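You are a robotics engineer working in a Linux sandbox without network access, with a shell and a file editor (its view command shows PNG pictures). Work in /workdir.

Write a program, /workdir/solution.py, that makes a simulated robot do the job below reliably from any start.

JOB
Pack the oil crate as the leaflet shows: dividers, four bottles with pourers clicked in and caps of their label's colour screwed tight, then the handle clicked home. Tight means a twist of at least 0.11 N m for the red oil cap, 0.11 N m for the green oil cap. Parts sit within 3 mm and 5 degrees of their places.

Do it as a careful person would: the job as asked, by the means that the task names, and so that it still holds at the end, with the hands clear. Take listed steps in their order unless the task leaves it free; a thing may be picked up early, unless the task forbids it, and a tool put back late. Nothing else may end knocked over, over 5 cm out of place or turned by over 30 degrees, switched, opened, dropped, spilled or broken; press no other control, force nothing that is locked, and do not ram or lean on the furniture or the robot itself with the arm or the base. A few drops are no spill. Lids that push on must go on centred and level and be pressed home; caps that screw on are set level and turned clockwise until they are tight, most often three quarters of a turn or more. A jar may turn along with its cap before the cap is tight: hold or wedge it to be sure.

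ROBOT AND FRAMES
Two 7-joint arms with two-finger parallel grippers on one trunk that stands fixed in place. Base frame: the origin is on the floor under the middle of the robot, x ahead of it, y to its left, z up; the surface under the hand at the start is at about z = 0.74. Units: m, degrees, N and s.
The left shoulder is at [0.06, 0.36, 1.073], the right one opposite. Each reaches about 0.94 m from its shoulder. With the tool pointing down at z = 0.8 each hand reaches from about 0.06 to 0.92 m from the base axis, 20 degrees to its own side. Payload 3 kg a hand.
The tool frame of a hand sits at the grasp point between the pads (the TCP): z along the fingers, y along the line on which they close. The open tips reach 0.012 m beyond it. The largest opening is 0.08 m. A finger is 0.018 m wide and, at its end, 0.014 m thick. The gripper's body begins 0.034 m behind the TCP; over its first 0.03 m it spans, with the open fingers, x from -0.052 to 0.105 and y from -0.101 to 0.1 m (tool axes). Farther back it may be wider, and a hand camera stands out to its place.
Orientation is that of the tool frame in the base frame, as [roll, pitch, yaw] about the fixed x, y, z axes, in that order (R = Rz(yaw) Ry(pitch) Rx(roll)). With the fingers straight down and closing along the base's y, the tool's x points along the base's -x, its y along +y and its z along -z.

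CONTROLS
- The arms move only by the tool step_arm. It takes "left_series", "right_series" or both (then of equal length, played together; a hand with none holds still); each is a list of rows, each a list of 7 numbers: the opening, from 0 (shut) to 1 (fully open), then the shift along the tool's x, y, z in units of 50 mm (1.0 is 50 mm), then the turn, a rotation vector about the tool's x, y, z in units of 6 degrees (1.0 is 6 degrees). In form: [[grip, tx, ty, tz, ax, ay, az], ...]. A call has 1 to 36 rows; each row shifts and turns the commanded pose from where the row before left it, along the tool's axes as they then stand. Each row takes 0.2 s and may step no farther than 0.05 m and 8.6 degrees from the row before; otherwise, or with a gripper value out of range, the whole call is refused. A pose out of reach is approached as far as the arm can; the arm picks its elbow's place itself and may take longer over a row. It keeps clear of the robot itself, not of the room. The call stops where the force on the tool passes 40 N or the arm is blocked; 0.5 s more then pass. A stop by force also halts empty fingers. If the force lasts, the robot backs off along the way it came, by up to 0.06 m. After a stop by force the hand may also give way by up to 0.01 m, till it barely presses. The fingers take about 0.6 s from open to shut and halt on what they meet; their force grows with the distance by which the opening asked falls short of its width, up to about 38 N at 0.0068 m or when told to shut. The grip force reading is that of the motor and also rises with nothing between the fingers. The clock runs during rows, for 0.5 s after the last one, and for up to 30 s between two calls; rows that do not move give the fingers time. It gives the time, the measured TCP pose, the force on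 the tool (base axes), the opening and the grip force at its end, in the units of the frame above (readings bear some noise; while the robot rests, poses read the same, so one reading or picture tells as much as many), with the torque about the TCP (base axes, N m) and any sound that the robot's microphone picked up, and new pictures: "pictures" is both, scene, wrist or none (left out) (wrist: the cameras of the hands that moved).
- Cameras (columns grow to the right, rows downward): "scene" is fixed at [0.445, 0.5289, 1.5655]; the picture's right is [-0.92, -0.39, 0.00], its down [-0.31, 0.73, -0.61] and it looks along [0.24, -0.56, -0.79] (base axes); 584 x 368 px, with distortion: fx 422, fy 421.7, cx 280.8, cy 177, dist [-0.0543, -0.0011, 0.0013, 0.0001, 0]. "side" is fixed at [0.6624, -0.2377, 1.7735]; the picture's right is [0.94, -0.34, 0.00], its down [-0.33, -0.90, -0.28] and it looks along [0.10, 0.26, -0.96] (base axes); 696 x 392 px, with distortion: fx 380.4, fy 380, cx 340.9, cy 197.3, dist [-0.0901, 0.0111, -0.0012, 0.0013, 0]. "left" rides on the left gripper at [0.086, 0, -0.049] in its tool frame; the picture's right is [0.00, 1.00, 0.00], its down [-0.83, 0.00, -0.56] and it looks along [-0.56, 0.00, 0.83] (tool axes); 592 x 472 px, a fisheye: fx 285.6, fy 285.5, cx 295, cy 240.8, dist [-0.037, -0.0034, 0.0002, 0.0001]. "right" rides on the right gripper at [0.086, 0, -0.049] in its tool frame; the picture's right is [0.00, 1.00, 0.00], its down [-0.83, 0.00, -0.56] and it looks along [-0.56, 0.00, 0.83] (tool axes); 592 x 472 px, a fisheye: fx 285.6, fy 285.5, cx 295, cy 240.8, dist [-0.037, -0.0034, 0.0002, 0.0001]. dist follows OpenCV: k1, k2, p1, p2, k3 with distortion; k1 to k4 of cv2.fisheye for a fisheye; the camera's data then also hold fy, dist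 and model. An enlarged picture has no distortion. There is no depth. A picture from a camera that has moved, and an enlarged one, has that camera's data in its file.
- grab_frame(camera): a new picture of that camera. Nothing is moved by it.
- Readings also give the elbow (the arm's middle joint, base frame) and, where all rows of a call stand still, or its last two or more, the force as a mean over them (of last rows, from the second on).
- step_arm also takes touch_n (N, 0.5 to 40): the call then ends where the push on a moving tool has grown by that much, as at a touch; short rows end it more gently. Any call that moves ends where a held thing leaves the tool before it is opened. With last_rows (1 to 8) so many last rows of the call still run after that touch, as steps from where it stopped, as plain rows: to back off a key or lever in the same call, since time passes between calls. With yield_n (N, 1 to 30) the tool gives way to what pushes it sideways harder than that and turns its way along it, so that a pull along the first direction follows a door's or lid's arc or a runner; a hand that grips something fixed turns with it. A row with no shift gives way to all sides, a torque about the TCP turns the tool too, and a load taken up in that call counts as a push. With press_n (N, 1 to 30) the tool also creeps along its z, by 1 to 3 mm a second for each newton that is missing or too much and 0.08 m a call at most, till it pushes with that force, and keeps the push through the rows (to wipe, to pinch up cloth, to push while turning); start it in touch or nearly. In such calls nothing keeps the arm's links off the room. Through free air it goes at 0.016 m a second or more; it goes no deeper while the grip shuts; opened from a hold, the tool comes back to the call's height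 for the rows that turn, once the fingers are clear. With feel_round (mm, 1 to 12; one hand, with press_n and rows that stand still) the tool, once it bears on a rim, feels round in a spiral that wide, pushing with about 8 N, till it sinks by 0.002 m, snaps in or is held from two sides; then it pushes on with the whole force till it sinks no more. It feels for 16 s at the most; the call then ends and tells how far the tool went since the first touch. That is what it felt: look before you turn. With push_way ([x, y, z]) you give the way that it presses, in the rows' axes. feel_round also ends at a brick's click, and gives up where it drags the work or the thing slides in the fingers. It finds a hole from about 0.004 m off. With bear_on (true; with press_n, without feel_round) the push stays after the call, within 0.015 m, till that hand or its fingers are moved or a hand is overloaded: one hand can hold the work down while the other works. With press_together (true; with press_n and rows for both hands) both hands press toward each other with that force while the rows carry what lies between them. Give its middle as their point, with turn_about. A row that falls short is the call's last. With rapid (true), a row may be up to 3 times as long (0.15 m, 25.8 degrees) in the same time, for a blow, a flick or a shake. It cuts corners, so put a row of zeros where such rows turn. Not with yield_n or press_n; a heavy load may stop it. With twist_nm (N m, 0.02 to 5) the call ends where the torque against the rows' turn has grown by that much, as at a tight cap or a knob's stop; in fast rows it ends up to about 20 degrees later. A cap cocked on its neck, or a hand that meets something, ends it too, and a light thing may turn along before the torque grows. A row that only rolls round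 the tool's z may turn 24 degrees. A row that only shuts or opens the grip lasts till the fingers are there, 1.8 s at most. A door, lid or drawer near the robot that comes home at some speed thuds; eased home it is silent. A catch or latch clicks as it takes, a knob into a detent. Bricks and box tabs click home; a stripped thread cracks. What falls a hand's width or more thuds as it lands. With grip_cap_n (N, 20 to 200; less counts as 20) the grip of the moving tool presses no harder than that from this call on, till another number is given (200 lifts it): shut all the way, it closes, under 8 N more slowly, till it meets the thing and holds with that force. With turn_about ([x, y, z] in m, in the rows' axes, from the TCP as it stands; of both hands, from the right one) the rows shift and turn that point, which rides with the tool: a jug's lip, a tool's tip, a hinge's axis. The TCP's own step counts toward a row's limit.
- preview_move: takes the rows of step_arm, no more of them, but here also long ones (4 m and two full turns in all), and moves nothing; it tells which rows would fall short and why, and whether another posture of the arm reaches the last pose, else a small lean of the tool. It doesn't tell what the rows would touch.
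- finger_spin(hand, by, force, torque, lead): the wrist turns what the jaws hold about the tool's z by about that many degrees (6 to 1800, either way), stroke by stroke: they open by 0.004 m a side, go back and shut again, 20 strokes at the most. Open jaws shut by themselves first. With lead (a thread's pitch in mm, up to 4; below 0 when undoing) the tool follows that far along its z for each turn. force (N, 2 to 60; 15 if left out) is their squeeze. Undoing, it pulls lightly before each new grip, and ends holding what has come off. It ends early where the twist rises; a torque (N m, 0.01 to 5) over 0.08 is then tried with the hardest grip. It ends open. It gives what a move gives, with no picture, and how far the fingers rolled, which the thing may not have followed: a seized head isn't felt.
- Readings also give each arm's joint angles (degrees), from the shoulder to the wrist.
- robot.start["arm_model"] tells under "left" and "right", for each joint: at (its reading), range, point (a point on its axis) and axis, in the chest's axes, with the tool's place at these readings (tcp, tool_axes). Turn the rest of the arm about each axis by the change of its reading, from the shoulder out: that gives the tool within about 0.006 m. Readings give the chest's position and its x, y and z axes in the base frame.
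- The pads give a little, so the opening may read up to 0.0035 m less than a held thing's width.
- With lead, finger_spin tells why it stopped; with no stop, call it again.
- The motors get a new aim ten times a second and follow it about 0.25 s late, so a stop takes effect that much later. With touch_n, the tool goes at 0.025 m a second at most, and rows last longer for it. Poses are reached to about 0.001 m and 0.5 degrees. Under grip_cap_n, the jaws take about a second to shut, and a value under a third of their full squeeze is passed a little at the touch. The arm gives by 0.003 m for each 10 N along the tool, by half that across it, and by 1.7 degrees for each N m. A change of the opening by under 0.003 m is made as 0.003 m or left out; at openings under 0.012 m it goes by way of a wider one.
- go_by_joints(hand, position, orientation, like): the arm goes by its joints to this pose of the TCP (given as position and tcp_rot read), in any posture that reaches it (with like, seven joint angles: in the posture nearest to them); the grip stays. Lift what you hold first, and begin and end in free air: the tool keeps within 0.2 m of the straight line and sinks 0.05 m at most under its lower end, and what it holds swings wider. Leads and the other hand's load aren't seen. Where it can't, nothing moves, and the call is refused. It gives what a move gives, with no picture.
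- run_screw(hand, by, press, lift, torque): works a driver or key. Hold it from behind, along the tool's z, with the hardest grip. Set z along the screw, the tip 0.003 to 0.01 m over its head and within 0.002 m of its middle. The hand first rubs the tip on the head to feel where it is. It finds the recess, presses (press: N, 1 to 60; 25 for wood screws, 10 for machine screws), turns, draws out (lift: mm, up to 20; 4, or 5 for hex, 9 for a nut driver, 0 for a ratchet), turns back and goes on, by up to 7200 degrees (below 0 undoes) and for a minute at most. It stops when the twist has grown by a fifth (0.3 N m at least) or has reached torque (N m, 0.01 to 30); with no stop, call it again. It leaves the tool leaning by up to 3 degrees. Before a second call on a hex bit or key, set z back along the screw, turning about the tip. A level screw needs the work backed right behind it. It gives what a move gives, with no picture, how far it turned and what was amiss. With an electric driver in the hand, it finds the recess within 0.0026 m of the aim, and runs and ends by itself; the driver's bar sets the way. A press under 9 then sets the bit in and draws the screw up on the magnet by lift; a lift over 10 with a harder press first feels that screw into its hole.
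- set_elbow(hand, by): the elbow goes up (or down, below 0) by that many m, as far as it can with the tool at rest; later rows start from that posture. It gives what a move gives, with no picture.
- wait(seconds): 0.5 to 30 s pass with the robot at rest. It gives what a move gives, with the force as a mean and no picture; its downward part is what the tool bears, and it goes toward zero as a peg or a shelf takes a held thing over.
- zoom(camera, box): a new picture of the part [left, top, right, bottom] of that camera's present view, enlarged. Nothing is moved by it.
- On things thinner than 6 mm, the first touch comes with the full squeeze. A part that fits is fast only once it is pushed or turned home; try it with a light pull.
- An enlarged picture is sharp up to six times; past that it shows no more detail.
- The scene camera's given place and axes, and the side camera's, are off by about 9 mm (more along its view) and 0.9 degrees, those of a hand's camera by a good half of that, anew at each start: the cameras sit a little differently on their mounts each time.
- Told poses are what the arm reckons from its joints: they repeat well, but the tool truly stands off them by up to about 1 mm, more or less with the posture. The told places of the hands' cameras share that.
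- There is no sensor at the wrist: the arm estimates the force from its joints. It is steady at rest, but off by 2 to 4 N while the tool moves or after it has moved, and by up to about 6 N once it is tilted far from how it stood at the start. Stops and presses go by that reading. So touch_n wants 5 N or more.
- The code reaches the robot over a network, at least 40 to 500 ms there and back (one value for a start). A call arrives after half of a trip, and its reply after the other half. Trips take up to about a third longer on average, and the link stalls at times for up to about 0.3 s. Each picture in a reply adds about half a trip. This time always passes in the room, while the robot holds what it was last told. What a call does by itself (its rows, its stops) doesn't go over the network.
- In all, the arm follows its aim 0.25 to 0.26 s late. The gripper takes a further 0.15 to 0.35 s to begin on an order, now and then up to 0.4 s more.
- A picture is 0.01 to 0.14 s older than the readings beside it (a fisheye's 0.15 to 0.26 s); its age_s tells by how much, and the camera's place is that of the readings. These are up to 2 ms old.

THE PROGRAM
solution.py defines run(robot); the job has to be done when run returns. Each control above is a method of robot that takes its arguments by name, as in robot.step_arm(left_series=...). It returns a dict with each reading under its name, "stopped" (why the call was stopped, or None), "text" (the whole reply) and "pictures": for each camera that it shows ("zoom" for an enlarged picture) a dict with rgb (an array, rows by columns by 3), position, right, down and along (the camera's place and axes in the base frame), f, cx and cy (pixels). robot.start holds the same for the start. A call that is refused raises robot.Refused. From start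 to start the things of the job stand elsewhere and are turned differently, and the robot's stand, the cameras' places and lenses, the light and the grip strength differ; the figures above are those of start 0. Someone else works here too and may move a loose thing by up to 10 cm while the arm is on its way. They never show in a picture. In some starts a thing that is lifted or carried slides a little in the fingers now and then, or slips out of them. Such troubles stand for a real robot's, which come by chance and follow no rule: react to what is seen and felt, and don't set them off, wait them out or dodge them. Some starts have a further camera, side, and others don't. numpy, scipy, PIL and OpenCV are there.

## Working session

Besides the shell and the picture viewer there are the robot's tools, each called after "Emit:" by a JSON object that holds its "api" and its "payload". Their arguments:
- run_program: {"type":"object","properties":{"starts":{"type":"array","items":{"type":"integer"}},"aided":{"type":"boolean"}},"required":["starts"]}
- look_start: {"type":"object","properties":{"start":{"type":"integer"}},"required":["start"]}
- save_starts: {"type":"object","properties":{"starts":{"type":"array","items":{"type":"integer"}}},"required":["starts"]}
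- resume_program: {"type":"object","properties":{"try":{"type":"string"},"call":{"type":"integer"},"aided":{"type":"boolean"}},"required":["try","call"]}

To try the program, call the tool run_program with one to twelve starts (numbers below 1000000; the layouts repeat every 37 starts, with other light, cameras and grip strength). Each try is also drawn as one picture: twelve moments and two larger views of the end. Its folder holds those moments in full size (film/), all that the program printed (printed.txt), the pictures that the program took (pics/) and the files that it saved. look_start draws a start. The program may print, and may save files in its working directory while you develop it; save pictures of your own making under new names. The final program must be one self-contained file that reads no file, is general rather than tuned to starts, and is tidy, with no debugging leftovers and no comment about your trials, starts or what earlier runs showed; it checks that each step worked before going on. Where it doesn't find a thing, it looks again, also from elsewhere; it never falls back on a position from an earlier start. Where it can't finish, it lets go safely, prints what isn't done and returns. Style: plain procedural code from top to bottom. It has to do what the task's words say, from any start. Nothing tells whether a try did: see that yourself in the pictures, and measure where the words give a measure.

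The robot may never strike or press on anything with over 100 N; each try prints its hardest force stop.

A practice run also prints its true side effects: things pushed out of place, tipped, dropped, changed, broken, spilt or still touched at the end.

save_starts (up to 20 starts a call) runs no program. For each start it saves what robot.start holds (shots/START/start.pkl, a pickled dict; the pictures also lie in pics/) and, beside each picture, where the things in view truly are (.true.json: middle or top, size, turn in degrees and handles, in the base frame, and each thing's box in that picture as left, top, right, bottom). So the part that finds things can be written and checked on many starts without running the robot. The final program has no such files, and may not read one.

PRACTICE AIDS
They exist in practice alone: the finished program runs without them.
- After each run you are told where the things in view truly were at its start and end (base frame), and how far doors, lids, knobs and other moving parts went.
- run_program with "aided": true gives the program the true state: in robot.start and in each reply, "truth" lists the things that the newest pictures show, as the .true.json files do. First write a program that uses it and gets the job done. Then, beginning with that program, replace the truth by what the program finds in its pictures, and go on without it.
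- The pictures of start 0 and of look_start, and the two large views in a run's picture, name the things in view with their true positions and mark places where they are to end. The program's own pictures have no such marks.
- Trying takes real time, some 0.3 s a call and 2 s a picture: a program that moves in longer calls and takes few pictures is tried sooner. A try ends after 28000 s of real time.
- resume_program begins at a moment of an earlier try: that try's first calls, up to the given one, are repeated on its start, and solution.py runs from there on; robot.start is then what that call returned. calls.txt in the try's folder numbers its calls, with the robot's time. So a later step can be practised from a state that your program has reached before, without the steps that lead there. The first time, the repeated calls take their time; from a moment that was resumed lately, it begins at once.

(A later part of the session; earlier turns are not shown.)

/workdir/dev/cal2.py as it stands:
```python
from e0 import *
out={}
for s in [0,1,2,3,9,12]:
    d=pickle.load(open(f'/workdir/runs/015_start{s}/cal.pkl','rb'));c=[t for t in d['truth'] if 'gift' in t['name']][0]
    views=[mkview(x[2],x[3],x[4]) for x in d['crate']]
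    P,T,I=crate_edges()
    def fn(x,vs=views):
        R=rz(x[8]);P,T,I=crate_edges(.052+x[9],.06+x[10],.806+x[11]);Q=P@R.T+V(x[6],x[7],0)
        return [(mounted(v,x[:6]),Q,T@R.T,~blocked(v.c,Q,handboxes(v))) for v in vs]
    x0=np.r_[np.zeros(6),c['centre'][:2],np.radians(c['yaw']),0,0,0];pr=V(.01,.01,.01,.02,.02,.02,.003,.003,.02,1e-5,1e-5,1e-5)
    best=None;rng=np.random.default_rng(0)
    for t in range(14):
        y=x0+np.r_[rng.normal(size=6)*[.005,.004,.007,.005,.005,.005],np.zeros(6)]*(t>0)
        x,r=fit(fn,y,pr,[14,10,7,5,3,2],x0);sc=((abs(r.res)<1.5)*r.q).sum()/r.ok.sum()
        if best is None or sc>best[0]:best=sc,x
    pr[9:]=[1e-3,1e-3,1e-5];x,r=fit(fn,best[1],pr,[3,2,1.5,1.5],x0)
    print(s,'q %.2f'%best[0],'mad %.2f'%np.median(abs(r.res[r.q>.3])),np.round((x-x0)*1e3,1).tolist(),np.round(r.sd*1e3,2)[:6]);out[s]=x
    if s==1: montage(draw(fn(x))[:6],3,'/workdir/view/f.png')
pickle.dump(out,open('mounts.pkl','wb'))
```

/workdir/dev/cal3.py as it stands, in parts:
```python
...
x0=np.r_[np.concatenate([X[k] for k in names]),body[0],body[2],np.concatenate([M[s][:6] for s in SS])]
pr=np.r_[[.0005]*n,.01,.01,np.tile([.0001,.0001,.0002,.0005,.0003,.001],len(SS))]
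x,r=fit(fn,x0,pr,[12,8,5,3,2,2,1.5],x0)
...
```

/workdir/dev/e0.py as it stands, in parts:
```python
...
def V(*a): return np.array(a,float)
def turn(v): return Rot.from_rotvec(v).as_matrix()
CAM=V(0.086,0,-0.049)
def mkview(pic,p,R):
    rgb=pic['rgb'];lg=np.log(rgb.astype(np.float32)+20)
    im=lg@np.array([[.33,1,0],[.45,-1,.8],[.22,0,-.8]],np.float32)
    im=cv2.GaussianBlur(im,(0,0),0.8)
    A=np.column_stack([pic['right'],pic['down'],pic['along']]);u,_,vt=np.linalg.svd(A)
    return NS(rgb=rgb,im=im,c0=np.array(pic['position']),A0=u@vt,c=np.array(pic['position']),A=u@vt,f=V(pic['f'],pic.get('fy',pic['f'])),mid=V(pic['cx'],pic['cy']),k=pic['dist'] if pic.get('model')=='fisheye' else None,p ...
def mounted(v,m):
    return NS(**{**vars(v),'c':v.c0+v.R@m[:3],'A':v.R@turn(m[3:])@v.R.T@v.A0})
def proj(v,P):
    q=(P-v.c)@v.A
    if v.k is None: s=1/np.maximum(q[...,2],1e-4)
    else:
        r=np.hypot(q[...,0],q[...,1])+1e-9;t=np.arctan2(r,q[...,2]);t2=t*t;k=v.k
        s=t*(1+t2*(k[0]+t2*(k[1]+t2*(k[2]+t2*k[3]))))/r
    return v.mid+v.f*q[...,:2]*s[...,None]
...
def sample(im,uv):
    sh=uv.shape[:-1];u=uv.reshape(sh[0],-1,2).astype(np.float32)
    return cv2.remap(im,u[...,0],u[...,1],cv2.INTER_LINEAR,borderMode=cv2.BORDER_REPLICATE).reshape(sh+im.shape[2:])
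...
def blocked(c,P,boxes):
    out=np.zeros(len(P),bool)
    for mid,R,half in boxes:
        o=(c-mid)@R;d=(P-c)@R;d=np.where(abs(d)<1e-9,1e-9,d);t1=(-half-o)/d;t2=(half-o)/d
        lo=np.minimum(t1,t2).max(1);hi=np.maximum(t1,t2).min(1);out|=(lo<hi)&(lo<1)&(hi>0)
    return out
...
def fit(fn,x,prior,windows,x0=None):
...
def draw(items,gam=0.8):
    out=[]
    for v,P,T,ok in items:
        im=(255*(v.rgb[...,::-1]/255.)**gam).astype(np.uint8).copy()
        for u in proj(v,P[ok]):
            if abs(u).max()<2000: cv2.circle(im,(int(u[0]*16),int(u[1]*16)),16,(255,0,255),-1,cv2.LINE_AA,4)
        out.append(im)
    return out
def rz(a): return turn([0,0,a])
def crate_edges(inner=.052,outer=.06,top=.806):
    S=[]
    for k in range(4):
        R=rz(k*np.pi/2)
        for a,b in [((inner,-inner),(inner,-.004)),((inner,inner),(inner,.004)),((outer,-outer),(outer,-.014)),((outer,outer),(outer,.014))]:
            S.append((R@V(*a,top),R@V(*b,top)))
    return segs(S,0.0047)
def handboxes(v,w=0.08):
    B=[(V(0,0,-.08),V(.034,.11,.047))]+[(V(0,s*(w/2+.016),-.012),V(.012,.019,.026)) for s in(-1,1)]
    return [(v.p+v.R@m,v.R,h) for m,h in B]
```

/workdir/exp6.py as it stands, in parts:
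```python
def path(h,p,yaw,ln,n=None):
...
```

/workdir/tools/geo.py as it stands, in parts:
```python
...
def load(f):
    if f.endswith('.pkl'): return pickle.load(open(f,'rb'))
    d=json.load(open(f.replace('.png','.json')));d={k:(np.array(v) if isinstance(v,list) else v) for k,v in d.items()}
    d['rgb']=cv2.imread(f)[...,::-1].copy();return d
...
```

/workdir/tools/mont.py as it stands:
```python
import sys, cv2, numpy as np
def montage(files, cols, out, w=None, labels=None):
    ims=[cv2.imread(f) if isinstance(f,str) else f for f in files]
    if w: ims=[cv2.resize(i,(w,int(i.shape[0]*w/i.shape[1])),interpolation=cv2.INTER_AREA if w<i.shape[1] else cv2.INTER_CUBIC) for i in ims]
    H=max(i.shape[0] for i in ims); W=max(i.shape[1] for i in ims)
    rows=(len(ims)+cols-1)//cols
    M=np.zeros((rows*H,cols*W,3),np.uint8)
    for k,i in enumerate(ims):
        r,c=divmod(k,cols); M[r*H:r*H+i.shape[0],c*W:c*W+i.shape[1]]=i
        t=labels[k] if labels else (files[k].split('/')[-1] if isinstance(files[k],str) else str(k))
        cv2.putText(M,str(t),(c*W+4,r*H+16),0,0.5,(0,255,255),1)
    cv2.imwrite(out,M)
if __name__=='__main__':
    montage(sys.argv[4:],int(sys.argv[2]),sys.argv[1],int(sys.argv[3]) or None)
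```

```bash
cd /workdir/dev; python3 - <<'E'
s=open('e0.py').read()
s=s.replace("""    return NS(rgb=rgb,im=im,c0=np.array(pic['position']),A0=u@vt,c=np.array(pic['position']),A=u@vt,""","""    R=u@vt@ANOM.T;c=p+R@CAM
    return NS(rgb=rgb,im=im,c0=c,A0=u@vt,c=c,A=u@vt,""")
s=s.replace("def mkview","ANOM=turn([0,-np.radians(34.2),0])@turn([0,0,np.pi/2])\ndef mkview")
open('e0.py','w').write(s)
s=open('cal2.py').read().replace('.052+x[9]','.0512+x[9]').replace("pr[9:]=[1e-3,1e-3,1e-5]","pr[9:]=[3e-4,1e-4,1e-5]")
open('cal2.py','w').write(s)
s=open('cal3.py').read().replace("np.tile([.0001,.0001,.0002,.0005,.0003,.001]","np.tile([.00005,.00005,.0001,.0003,.0002,.0005]").replace("[[.0005]*n,","[[.0007]*n,")
open('cal3.py','w').write(s)
E
python3 cal2.py; python3 cal3.py | tail -20
```

```text
0 q 0.40 mad 0.36 [6.3, -2.4, -10.9, 0.1, -4.9, -11.2, 2.1, 4.3, 9.1, 0.0, 0.0, -0.0] [0.26 0.25 0.41 1.41 1.03 2.75]
1 q 0.71 mad 0.19 [-2.3, 2.0, 2.9, -0.5, -6.0, 7.1, 0.2, 0.1, -4.5, -0.0, -0.0, -0.0] [0.19 0.2  0.32 1.31 0.75 2.79]
2 q 0.67 mad 0.27 [-4.9, -0.4, 13.2, 1.4, -0.6, 1.5, -0.1, 0.2, -4.3, -0.0, 0.0, -0.0] [0.18 0.21 0.31 1.45 0.77 2.77]
3 q 0.65 mad 0.23 [-2.5, -0.2, 1.3, 5.7, -2.2, -9.3, -0.1, 0.0, 2.4, -0.1, -0.0, 0.0] [0.22 0.21 0.35 1.4  0.96 2.74]
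9 q 0.70 mad 0.16 [9.4, -2.4, -9.2, 0.6, -7.6, -0.8, 0.0, 0.2, -6.5, 0.0, 0.0, -0.0] [0.21 0.2  0.35 1.06 0.76 2.14]
12 q 0.66 mad 0.26 [5.0, 3.8, -7.2, -6.6, -1.3, -4.8, 0.1, 0.6, -7.1, -0.1, 0.0, 0.0] [0.23 0.22 0.36 1.28 0.88 2.78]
[ 0.02       -0.0233242  -0.03584544]
mad 0.4726137828287656 0.6316798290744525
A [8.92 9.5  9.49]
B [ 9.11  9.41 -5.92]
b [ 8.8   8.09 -6.55]
C [-8.05  7.93 -6.52]
D [-8.77  0.39 -5.84]
E [ 8.8  14.32  9.41]
F [ 9.2  14.34 -4.64]
G [ 10.64  25.28 -23.39]
H [ 10.77  25.17 -33.04]
I [-10.39  16.18 -20.7 ]
J [ 8.45 -0.89  9.39]
[ 0.01481924 -0.03510584]
[[ 0.02  0.02  0.13  0.    0.06 -0.21]
 [-0.01  0.1  -0.05  0.1  -0.02 -1.31]
 [-0.02  0.19  0.05 -0.16 -0.01 -1.73]
 [ 0.03  0.06  0.03  0.    0.03 -0.64]
 [-0.11 -0.07 -0.3   0.2  -0.15  0.56]
 [ 0.06 -0.    0.15  0.06  0.07 -0.03]]
```

```bash
cd /workdir/dev; cat > cal4.py <<'E'
from e0 import *
X,body,_=pickle.load(open('fing.pkl','rb'));M=pickle.load(open('mounts.pkl','rb'))
E=['AB','bC','CD','EJ','EF','FG','GH','CI']
def model(w):
    P=[];T=[]
    for s in(-1,1):
        for e in E:
            a,b=[(X[k]+[0,w/2,0])*[1,s,1] for k in e];P.append(a+np.linspace(.15,.85,8)[:,None]*(b-a));T.append(np.tile((b-a)/np.linalg.norm(b-a),(8,1)))
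    P.append(np.array([[body[0],y,body[1]] for y in np.linspace(-.06,.06,24)]));T.append(np.tile([0,1,0],(24,1)))
    return np.vstack(P),np.vstack(T)
def toolview(pic,w):
    v=mkview(pic,np.zeros(3),None);v.w=w;v.c0=v.c=CAM;v.A0=v.A=ANOM;v.R=np.eye(3);return v
def coarse(vs):
    P,T=model(vs[0].w);v=vs[0];uv=proj(v,P);t=proj(v,P+T*1e-4)-uv;t/=np.linalg.norm(t,axis=1)[:,None];n=t[:,::-1]*[1,-1]
    g=np.arange(-.02,.0201,.001);G=np.stack(np.meshgrid(g[3:-3],g[6:-6],np.arange(-.026,.0261,.001)),-1).reshape(-1,3)
    ang=np.round(np.arctan2(n[:,1],n[:,0])/np.pi*8).astype(int)%8;maps=np.zeros((8,)+v.im.shape[:2],np.float32)
    for w in vs:
        gx,gy=cv2.Sobel(w.im,-1,1,0)/4,cv2.Sobel(w.im,-1,0,1)/4
        for k in range(8):
            r=np.linalg.norm(gx*np.float32(np.cos(k*np.pi/8))+gy*np.float32(np.sin(k*np.pi/8)),axis=2);maps[k]+=r/(r+.25)/len(vs)
    sc=0
    for k in range(8):
        if (ang==k).any(): sc=sc+sample(cv2.GaussianBlur(maps[k],(0,0),1.5),proj(v,P[ang==k][:,None]-G[None,:30000])).sum(0) if len(G)<=30000 else sc+np.concatenate([sample(cv2.GaussianBlur(maps[k],(0,0),1.5),proj(v,P[ang==k][:,None]-G[None,i:i+30000])).sum(0) for i in range(0,len(G),30000)])
    return np.r_[G[sc.argmax()],0,0,0]
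def solve(vs,x,W):
    def fn(x): return [(mounted(v,x),*model(v.w),True) for v in vs]
    return fit(fn,x,V(.01,.01,.01,.01,.01,.01),W,np.zeros(6))
def err(x,m):
    out=[]
    for z in(0,.05,.15):
        a=(V(0,0,z)-CAM-m[:3])@turn(m[3:]);out.append(np.round((turn(x[3:])@a+CAM+x[:3]-V(0,0,z))*1e3,2).tolist())
    return out
if __name__=='__main__':
  for s in M:
    d=pickle.load(open(f'/workdir/runs/015_start{s}/cal.pkl','rb'));t=time.time()
    fe=[toolview(x[1],0.08) for x in d['crate']];zs=[toolview(f[2],f[1]) for f in d['fing'][2:]]
    x=coarse(fe);x1,r1=solve(fe,x,[4,3,2,1.5,1,1]);x2,r2=solve(zs,x1,[6,4,3,2,2]);x3,r3=solve(fe+zs,x1,[4,3,2,1.5,1.5]);m=M[s][:6]
    print(s,'%.1fs'%(time.time()-t),np.round((x-m)*1e3,1)[:3])
    for y in(x1,x2,x3): print('   ',np.round((y-m)*1e3,1),err(y,m))
E
python3 cal4.py
```

```text
0 2.3s [-0.3 -2.6 -0.1]
    [-0.5 -3.1 -0.2  4.6  4.1  8.6] [[-0.29, -4.18, 0.21], [-0.09, -4.41, 0.21], [0.32, -4.86, 0.21]]
    [-0.4 -3.1 -0.1  5.7  4.7  9.6] [[-0.17, -4.34, 0.33], [0.06, -4.62, 0.33], [0.53, -5.2, 0.33]]
    [-0.6 -3.7 -0.2  3.1  5.9  5. ] [[-0.26, -4.32, 0.34], [0.03, -4.47, 0.34], [0.62, -4.78, 0.33]]
1 2.2s [-0.7  0.  -0.9]
    [-0.2  0.1 -0.3  2.3  1.3 -4.7] [[-0.13, 0.35, -0.2], [-0.06, 0.23, -0.2], [0.06, -0.0, -0.2]]
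    [-0.  -0.3 -0.2  1.1  0.9 -5.9] [[0.02, 0.17, -0.07], [0.07, 0.12, -0.07], [0.16, 0.01, -0.07]]
    [-0.2 -0.6 -0.4 -0.3  3.  -9.4] [[-0.03, 0.17, -0.1], [0.12, 0.18, -0.1], [0.42, 0.2, -0.1]]
2 2.2s [-0.1  0.4 -0.2]
    [-0.4  0.5 -0.3  4.2  3.8 -2.8] [[-0.28, 0.57, 0.01], [-0.09, 0.36, 0.01], [0.3, -0.06, 0.01]]
    [-0.4 -0.  -0.3  3.5  5.5 -6.4] [[-0.24, 0.38, 0.14], [0.03, 0.2, 0.14], [0.58, -0.16, 0.13]]
    [-0.4 -0.  -0.2  2.8  4.  -6.9] [[-0.29, 0.42, 0.09], [-0.09, 0.28, 0.09], [0.31, 0.0, 0.09]]
3 2.2s [-0.5  1.2 -0.3]
    [-0.1  0.7 -0.2  2.3  1.   3.1] [[-0.05, 0.34, -0.07], [-0.0, 0.23, -0.07], [0.1, -0.01, -0.07]]
    [ 0.   0.1 -0.   0.8  0.7 -0.2] [[0.05, 0.12, 0.03], [0.08, 0.08, 0.03], [0.15, 0.0, 0.03]]
    [-0.1 -0.  -0.2  0.   1.9 -1.9] [[-0.01, 0.15, 0.01], [0.09, 0.15, 0.01], [0.28, 0.15, 0.01]]
9 2.1s [-1.4  0.4 -0.8]
    [-0.5 -0.3 -0.6 -0.9  2.2 -2.3] [[-0.34, -0.04, -0.35], [-0.23, 0.0, -0.35], [-0.01, 0.09, -0.35]]
    [-0.4 -0.5 -0.5 -0.9  2.6 -2.7] [[-0.23, -0.16, -0.25], [-0.1, -0.12, -0.25], [0.16, -0.02, -0.25]]
    [-0.5 -0.8 -0.6 -2.4  3.8 -5.2] [[-0.28, -0.15, -0.27], [-0.09, -0.03, -0.27], [0.29, 0.21, -0.27]]
12 2.2s [0.  1.2 0.2]
    [  0.8   1.    0.7   2.5 -10.    5.9] [[0.27, 0.27, -0.27], [-0.23, 0.14, -0.27], [-1.23, -0.11, -0.27]]
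    [ 0.5  0.1  0.5 -0.3 -5.3  0.9] [[0.23, 0.02, 0.05], [-0.03, 0.04, 0.05], [-0.56, 0.07, 0.05]]
    [ 0.5 -0.1  0.4 -0.4 -4.4 -0.7] [[0.29, 0.02, -0.02], [0.07, 0.05, -0.02], [-0.37, 0.09, -0.02]]
```

```bash
cd /workdir/dev; cat > cal5.py <<'E'
from e0 import *
import cal4
X,body,_=pickle.load(open('fing.pkl','rb'));M=pickle.load(open('mounts.pkl','rb'))
D={s:pickle.load(open(f'/workdir/runs/015_start{s}/cal.pkl','rb')) for s in M};SS=list(M)
FE={s:[cal4.toolview(x[1],.08) for x in D[s]['crate'][:4]] for s in SS};ZS={s:[cal4.toolview(f[2],f[1]) for f in D[s]['fing'][2:]] for s in SS}
CP,CT,_=crate_edges(.0512);MM={};
for s in SS:
    d=D[s];c=[t for t in d['truth'] if 'gift' in t['name']][0];views=[mkview(x[2],x[3],x[4]) for x in d['crate']]
    m,_=cal4.solve(FE[s],cal4.coarse(FE[s]),[4,3,2,1.5,1,1])
    def fn(x):
        R=rz(x[8]);Q=CP@R.T+V(x[6],x[7],0)
        return [(mounted(v,x[:6]),Q,CT@R.T,~blocked(v.c,Q,handboxes(v))) for v in views]
    x0=np.r_[m,c['centre'][:2],np.radians(c['yaw'])];x,r=fit(fn,x0,V(.01,.01,.01,.02,.02,.02,.003,.003,.02),[6,4,3,2,1.5,1.5,1.5])
    print(s,np.round((x-x0)*1e3,1),((abs(r.res)<1.5)*r.q).sum()/r.ok.sum());MM[s]=x[:6]
X['K']=X['D'].copy();X['L']=X['C'].copy()
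E=['AB','bC','LK','EJ','EF','fG','gH','cI'];X['f']=X['F'].copy();X['g']=X['G'].copy();X['c']=X['C'].copy();X['e']=X['E'].copy();E[4]='eF';del X['D']
names=list(X);n=3*len(names)
def model(X,b,w,cam):
    P=[];T=[]
    for s in(-1,1):
        for e in E:
            p,q=[(X[k]+[0,w/2,0])*[1,s,1] for k in e];P.append(p+np.linspace(.2,.8,8)[:,None]*(q-p));T.append(np.tile((q-p)/np.linalg.norm(q-p),(8,1)))
    d=b[:2]-cam[[0,2]];a=np.arctan2(d[1],d[0])-np.arcsin(b[2]/np.linalg.norm(d));e=b[:2]+b[2]*V(np.sin(a),-np.cos(a))
    P.append(np.array([[e[0],y,e[1]] for y in np.linspace(-.06,.06,40)]));T.append(np.tile([0,1,0],(40,1)))
    return np.vstack(P),np.vstack(T)
def fn(x):
    Xn=dict(zip(names,x[:n].reshape(-1,3)));out=[]
    for i,s in enumerate(SS):
        for v in ZS[s]+FE[s][:2]:
            v=mounted(v,x[n+3+6*i:n+9+6*i]);P,T=model(Xn,x[n:n+3],v.w,v.c);out.append((v,P,T,True))
    return out
x0=np.r_[np.concatenate([X[k] for k in names]),body[0],body[1]-.004,.004,np.concatenate([MM[s] for s in SS])]
pr=np.r_[[.0007]*n,.01,.01,.01,np.tile([.00007,.00007,.0001,.0002,.0002,.0006],len(SS))]
x,r=fit(fn,x0,pr,[8,5,3,2,2,1.5,1.5],x0)
print('mad',np.median(abs(r.res[r.q>.3])),((abs(r.res)<1.5)*r.q).sum()/r.ok.sum())
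Xn=dict(zip(names,x[:n].reshape(-1,3)))
for e in E: print(e,np.round(np.r_[.8*Xn[e[0]]+.2*Xn[e[1]],.2*Xn[e[0]]+.8*Xn[e[1]]]*1e3,2).tolist())
b=x[n:n+3];print(b);print(np.round((x-x0)[n+3:].reshape(-1,6)*1e3,2))
R=r.res.reshape(len(SS),7,-1);Q=r.q.reshape(len(SS),7,-1)
print('body res',np.round((R*Q)[:,:5,-40:].sum((1,2))/Q[:,:5,-40:].sum((1,2)),2))
for s in SS:
    for vs in(FE[s],ZS[s],ZS[s][2:]):
        def f(x): return [(mounted(v,x),*model(Xn,b,v.w,CAM+x[:3]),True) for v in vs]
        y,_=fit(f,MM[s]+.0005,V(.01,.01,.01,.01,.01,.01),[4,3,2,1.5,1.5],np.zeros(6));print(s,np.round((y-MM[s])*1e3,1),cal4.err(y,MM[s]))
pickle.dump(MM,open('mounts2.pkl','wb'))
E
python3 cal5.py
```

```text
0 [  1.   -2.    0.4  -4.   -4.2 -10.4  -0.6  -0.1  10.6] 0.6650457167087641
1 [ 0.1  0.3  0.3 -0.9 -1.6  7.8  0.2  0.1 -4.4] 0.7068823333969689
2 [ 0.4 -0.4  0.3 -3.6 -3.9  3.8 -0.1  0.2 -4.3] 0.6669056254221981
3 [ 0.2 -0.7 -0.  -2.3 -1.1 -2.4 -0.   0.   2.1] 0.6516659958918292
9 [ 0.4  0.1  0.6  0.2 -1.4  0.5  0.   0.2 -6.5] 0.7042315490263745
12 [-0.6 -1.  -0.9 -2.3  9.7 -5.6  0.1  0.6 -5.9] 0.6637091959329476
mad 0.3956096623919829 0.7160775434898103
AB [9.16, 9.4, 6.41, 9.29, 9.35, -2.83]
bC [5.43, 8.07, -6.46, -4.68, 8.04, -6.53]
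LK [-8.02, 6.41, -6.38, -8.38, 1.87, -6.09]
EJ [8.62, 11.28, 9.58, 8.43, 2.15, 9.54]
eF [9.19, 14.31, 6.6, 9.3, 14.3, -1.83]
fG [9.84, 16.43, -8.41, 10.83, 22.9, -19.71]
gH [11.02, 25.12, -25.31, 11.1, 25.09, -31.1]
cI [-8.18, 9.37, -9.53, -9.32, 14.47, -17.98]
[ 0.01398458 -0.04125262  0.0061946 ]
[[-0.16  0.24 -0.12 -0.09 -0.12 -1.77]
 [ 0.08  0.12 -0.02  0.07  0.02 -1.52]
 [-0.07  0.27  0.02  0.02 -0.   -2.42]
 [ 0.07  0.09  0.19  0.03  0.07 -1.02]
 [-0.08 -0.09 -0.31  0.05 -0.12  0.31]
 [ 0.12  0.06  0.25 -0.04  0.12 -0.31]]
body res [-0.19  0.03 -0.11 -0.12  0.13 -1.83]
0 [-0.7  1.9 -0.2  3.5  1.9  9.3] [[-0.67, 0.8, -0.03], [-0.58, 0.63, -0.03], [-0.39, 0.28, -0.03]]
0 [-0.7  2.  -0.2  4.9  3.3 11.3] [[-0.58, 0.68, 0.12], [-0.42, 0.44, 0.12], [-0.09, -0.05, 0.12]]
0 [-0.7  2.1 -0.2  5.4  3.2 12.1] [[-0.58, 0.69, 0.12], [-0.42, 0.42, 0.12], [-0.11, -0.11, 0.12]]
1 [ 0.1 -0.1 -0.2  1.5  0.3 -6.2] [[0.06, 0.3, -0.15], [0.08, 0.23, -0.15], [0.11, 0.08, -0.15]]
1 [ 0.2 -0.3  0.   0.9 -0.7 -6.4] [[0.14, 0.17, -0.04], [0.1, 0.12, -0.04], [0.03, 0.02, -0.04]]
1 [ 0.1 -0.3  0.   1.  -0.5 -6.2] [[0.11, 0.16, -0.03], [0.09, 0.11, -0.03], [0.04, 0.01, -0.03]]
2 [-0.1  0.5  0.1  4.1 -0.9 -3. ] [[-0.13, 0.57, 0.01], [-0.17, 0.36, 0.01], [-0.26, -0.05, 0.01]]
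2 [-0.2 -0.  -0.1  3.1  2.8 -6.5] [[-0.1, 0.38, 0.13], [0.04, 0.22, 0.13], [0.32, -0.09, 0.12]]
2 [-0.1  0.   0.3  3.5 -1.6 -5.8] [[-0.2, 0.36, 0.18], [-0.28, 0.19, 0.18], [-0.43, -0.16, 0.18]]
3 [ 0.   0.6  0.1  2.1 -0.5  1.3] [[0.02, 0.35, 0.09], [-0.01, 0.25, 0.09], [-0.06, 0.04, 0.09]]
3 [ 0.1  0.2  0.2  0.7  0.2 -0.7] [[0.1, 0.17, 0.2], [0.1, 0.14, 0.2], [0.12, 0.07, 0.2]]
3 [ 0.1  0.1  0.2  0.7  0.2 -0.7] [[0.09, 0.17, 0.21], [0.1, 0.14, 0.21], [0.12, 0.07, 0.21]]
9 [-0.1 -0.1 -0.4 -0.1 -0.4 -0.5] [[-0.16, -0.0, -0.44], [-0.18, 0.0, -0.44], [-0.21, 0.01, -0.44]]
9 [-0.2 -0.4 -0.4 -0.5  1.  -2. ] [[-0.11, -0.17, -0.29], [-0.05, -0.14, -0.29], [0.05, -0.09, -0.29]]
9 [-0.2 -0.3 -0.4  0.1  0.9 -1.3] [[-0.14, -0.17, -0.27], [-0.09, -0.18, -0.27], [-0.0, -0.19, -0.27]]
12 [  0.8   1.1   1.1   2.3 -12.1   6.6] [[0.14, 0.37, -0.04], [-0.46, 0.25, -0.04], [-1.67, 0.02, -0.05]]
12 [ 0.5  0.   0.9 -0.6 -7.  -0.3] [[0.12, 0.1, 0.3], [-0.23, 0.13, 0.3], [-0.93, 0.19, 0.3]]
12 [ 0.5  0.1  0.9 -0.2 -6.3  0.7] [[0.1, 0.09, 0.32], [-0.21, 0.11, 0.32], [-0.85, 0.13, 0.32]]
```

```bash
cd /workdir/dev; cat > /tmp/v.py <<'E'
import sys;sys.path.insert(0,'/workdir/dev')
from e0 import *
import cal4
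MM=pickle.load(open('mounts2.pkl','rb'));ims=[]
for s in(12,9,0):
    d=pickle.load(open(f'/workdir/runs/015_start{s}/cal.pkl','rb'))
    for f in (d['fing'][4],d['fing'][6]):
        v=mounted(cal4.toolview(f[2],f[1]),MM[s]);im=draw([(v,*cal4.model(v.w),slice(None))])[0]
        ims.append(im[:,:])
montage(ims,3,'/workdir/view/f.png')
E
python3 /tmp/v.py
```

```text
(no output)
```

View /workdir/view/f.png

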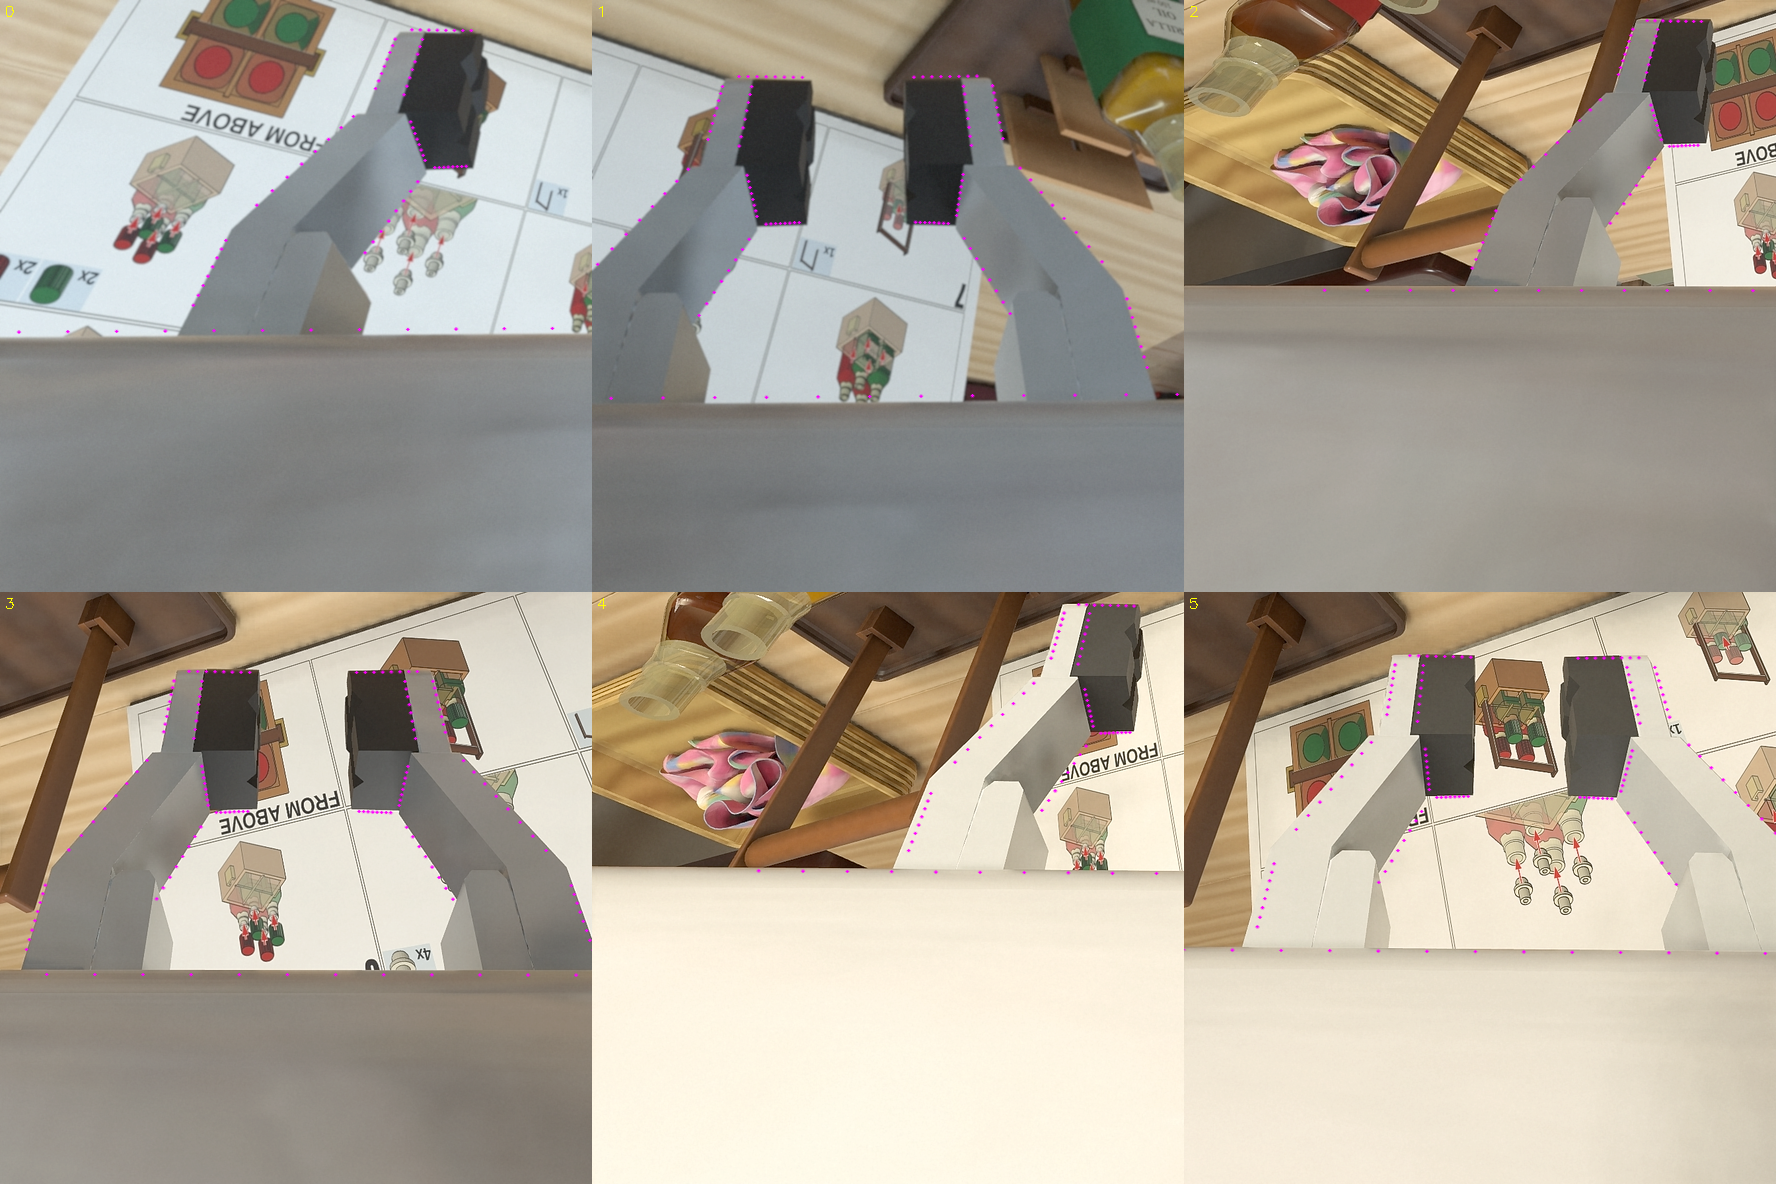

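```bash
cd /workdir; python3 tools/mont.py view/f.png 4 0 runs/004_start0/bot.png runs/004_start0/cap.png runs/004_start0/div.png runs/004_start0/pour.png runs/005_start5/han.png runs/005_start5/han1.png runs/005_start5/han2.png runs/005_start5/han3.png
```

```text
(no output)
```

View /workdir/view/f.png

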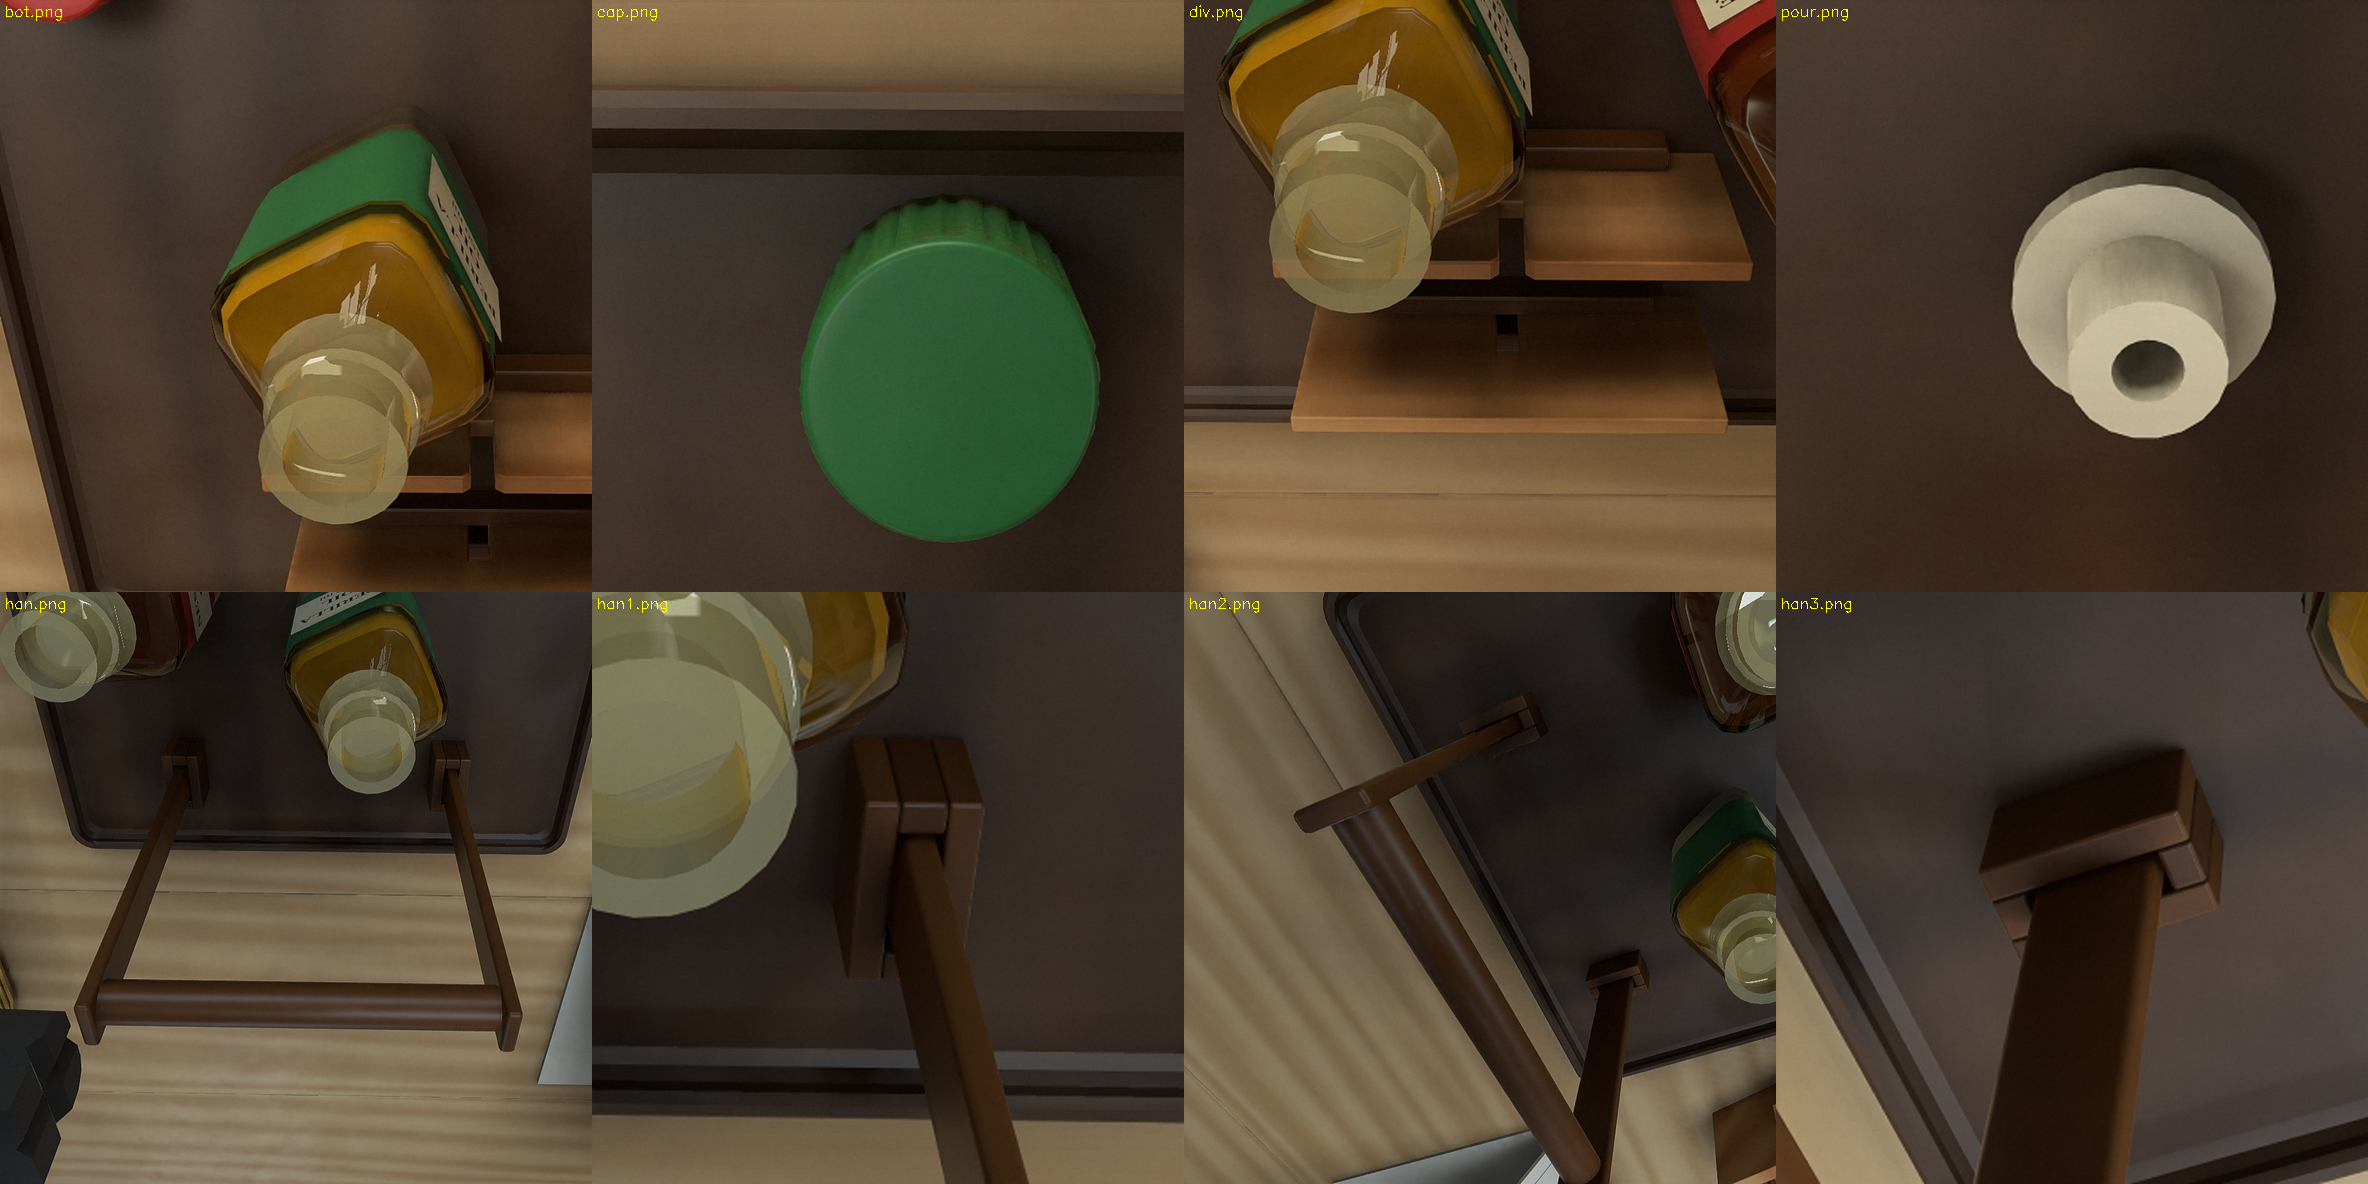

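```bash
cd /workdir; python3 tools/mont.py view/f.png 4 480 runs/009_start20/div0c.png runs/009_start20/div1c.png runs/009_start20/leftperilla.png runs/009_start20/rightsesame.png runs/009_start20/div1cz.png runs/009_start20/rightsesamez.png runs/010_start20/leftp0cz.png runs/010_start20/rightp1cz.png runs/011_start20/leftc0cz.png runs/011_start20/rightc1c.png runs/012_start20/h1.png runs/012_start20/h1z.png
```

```text
(no output)
```

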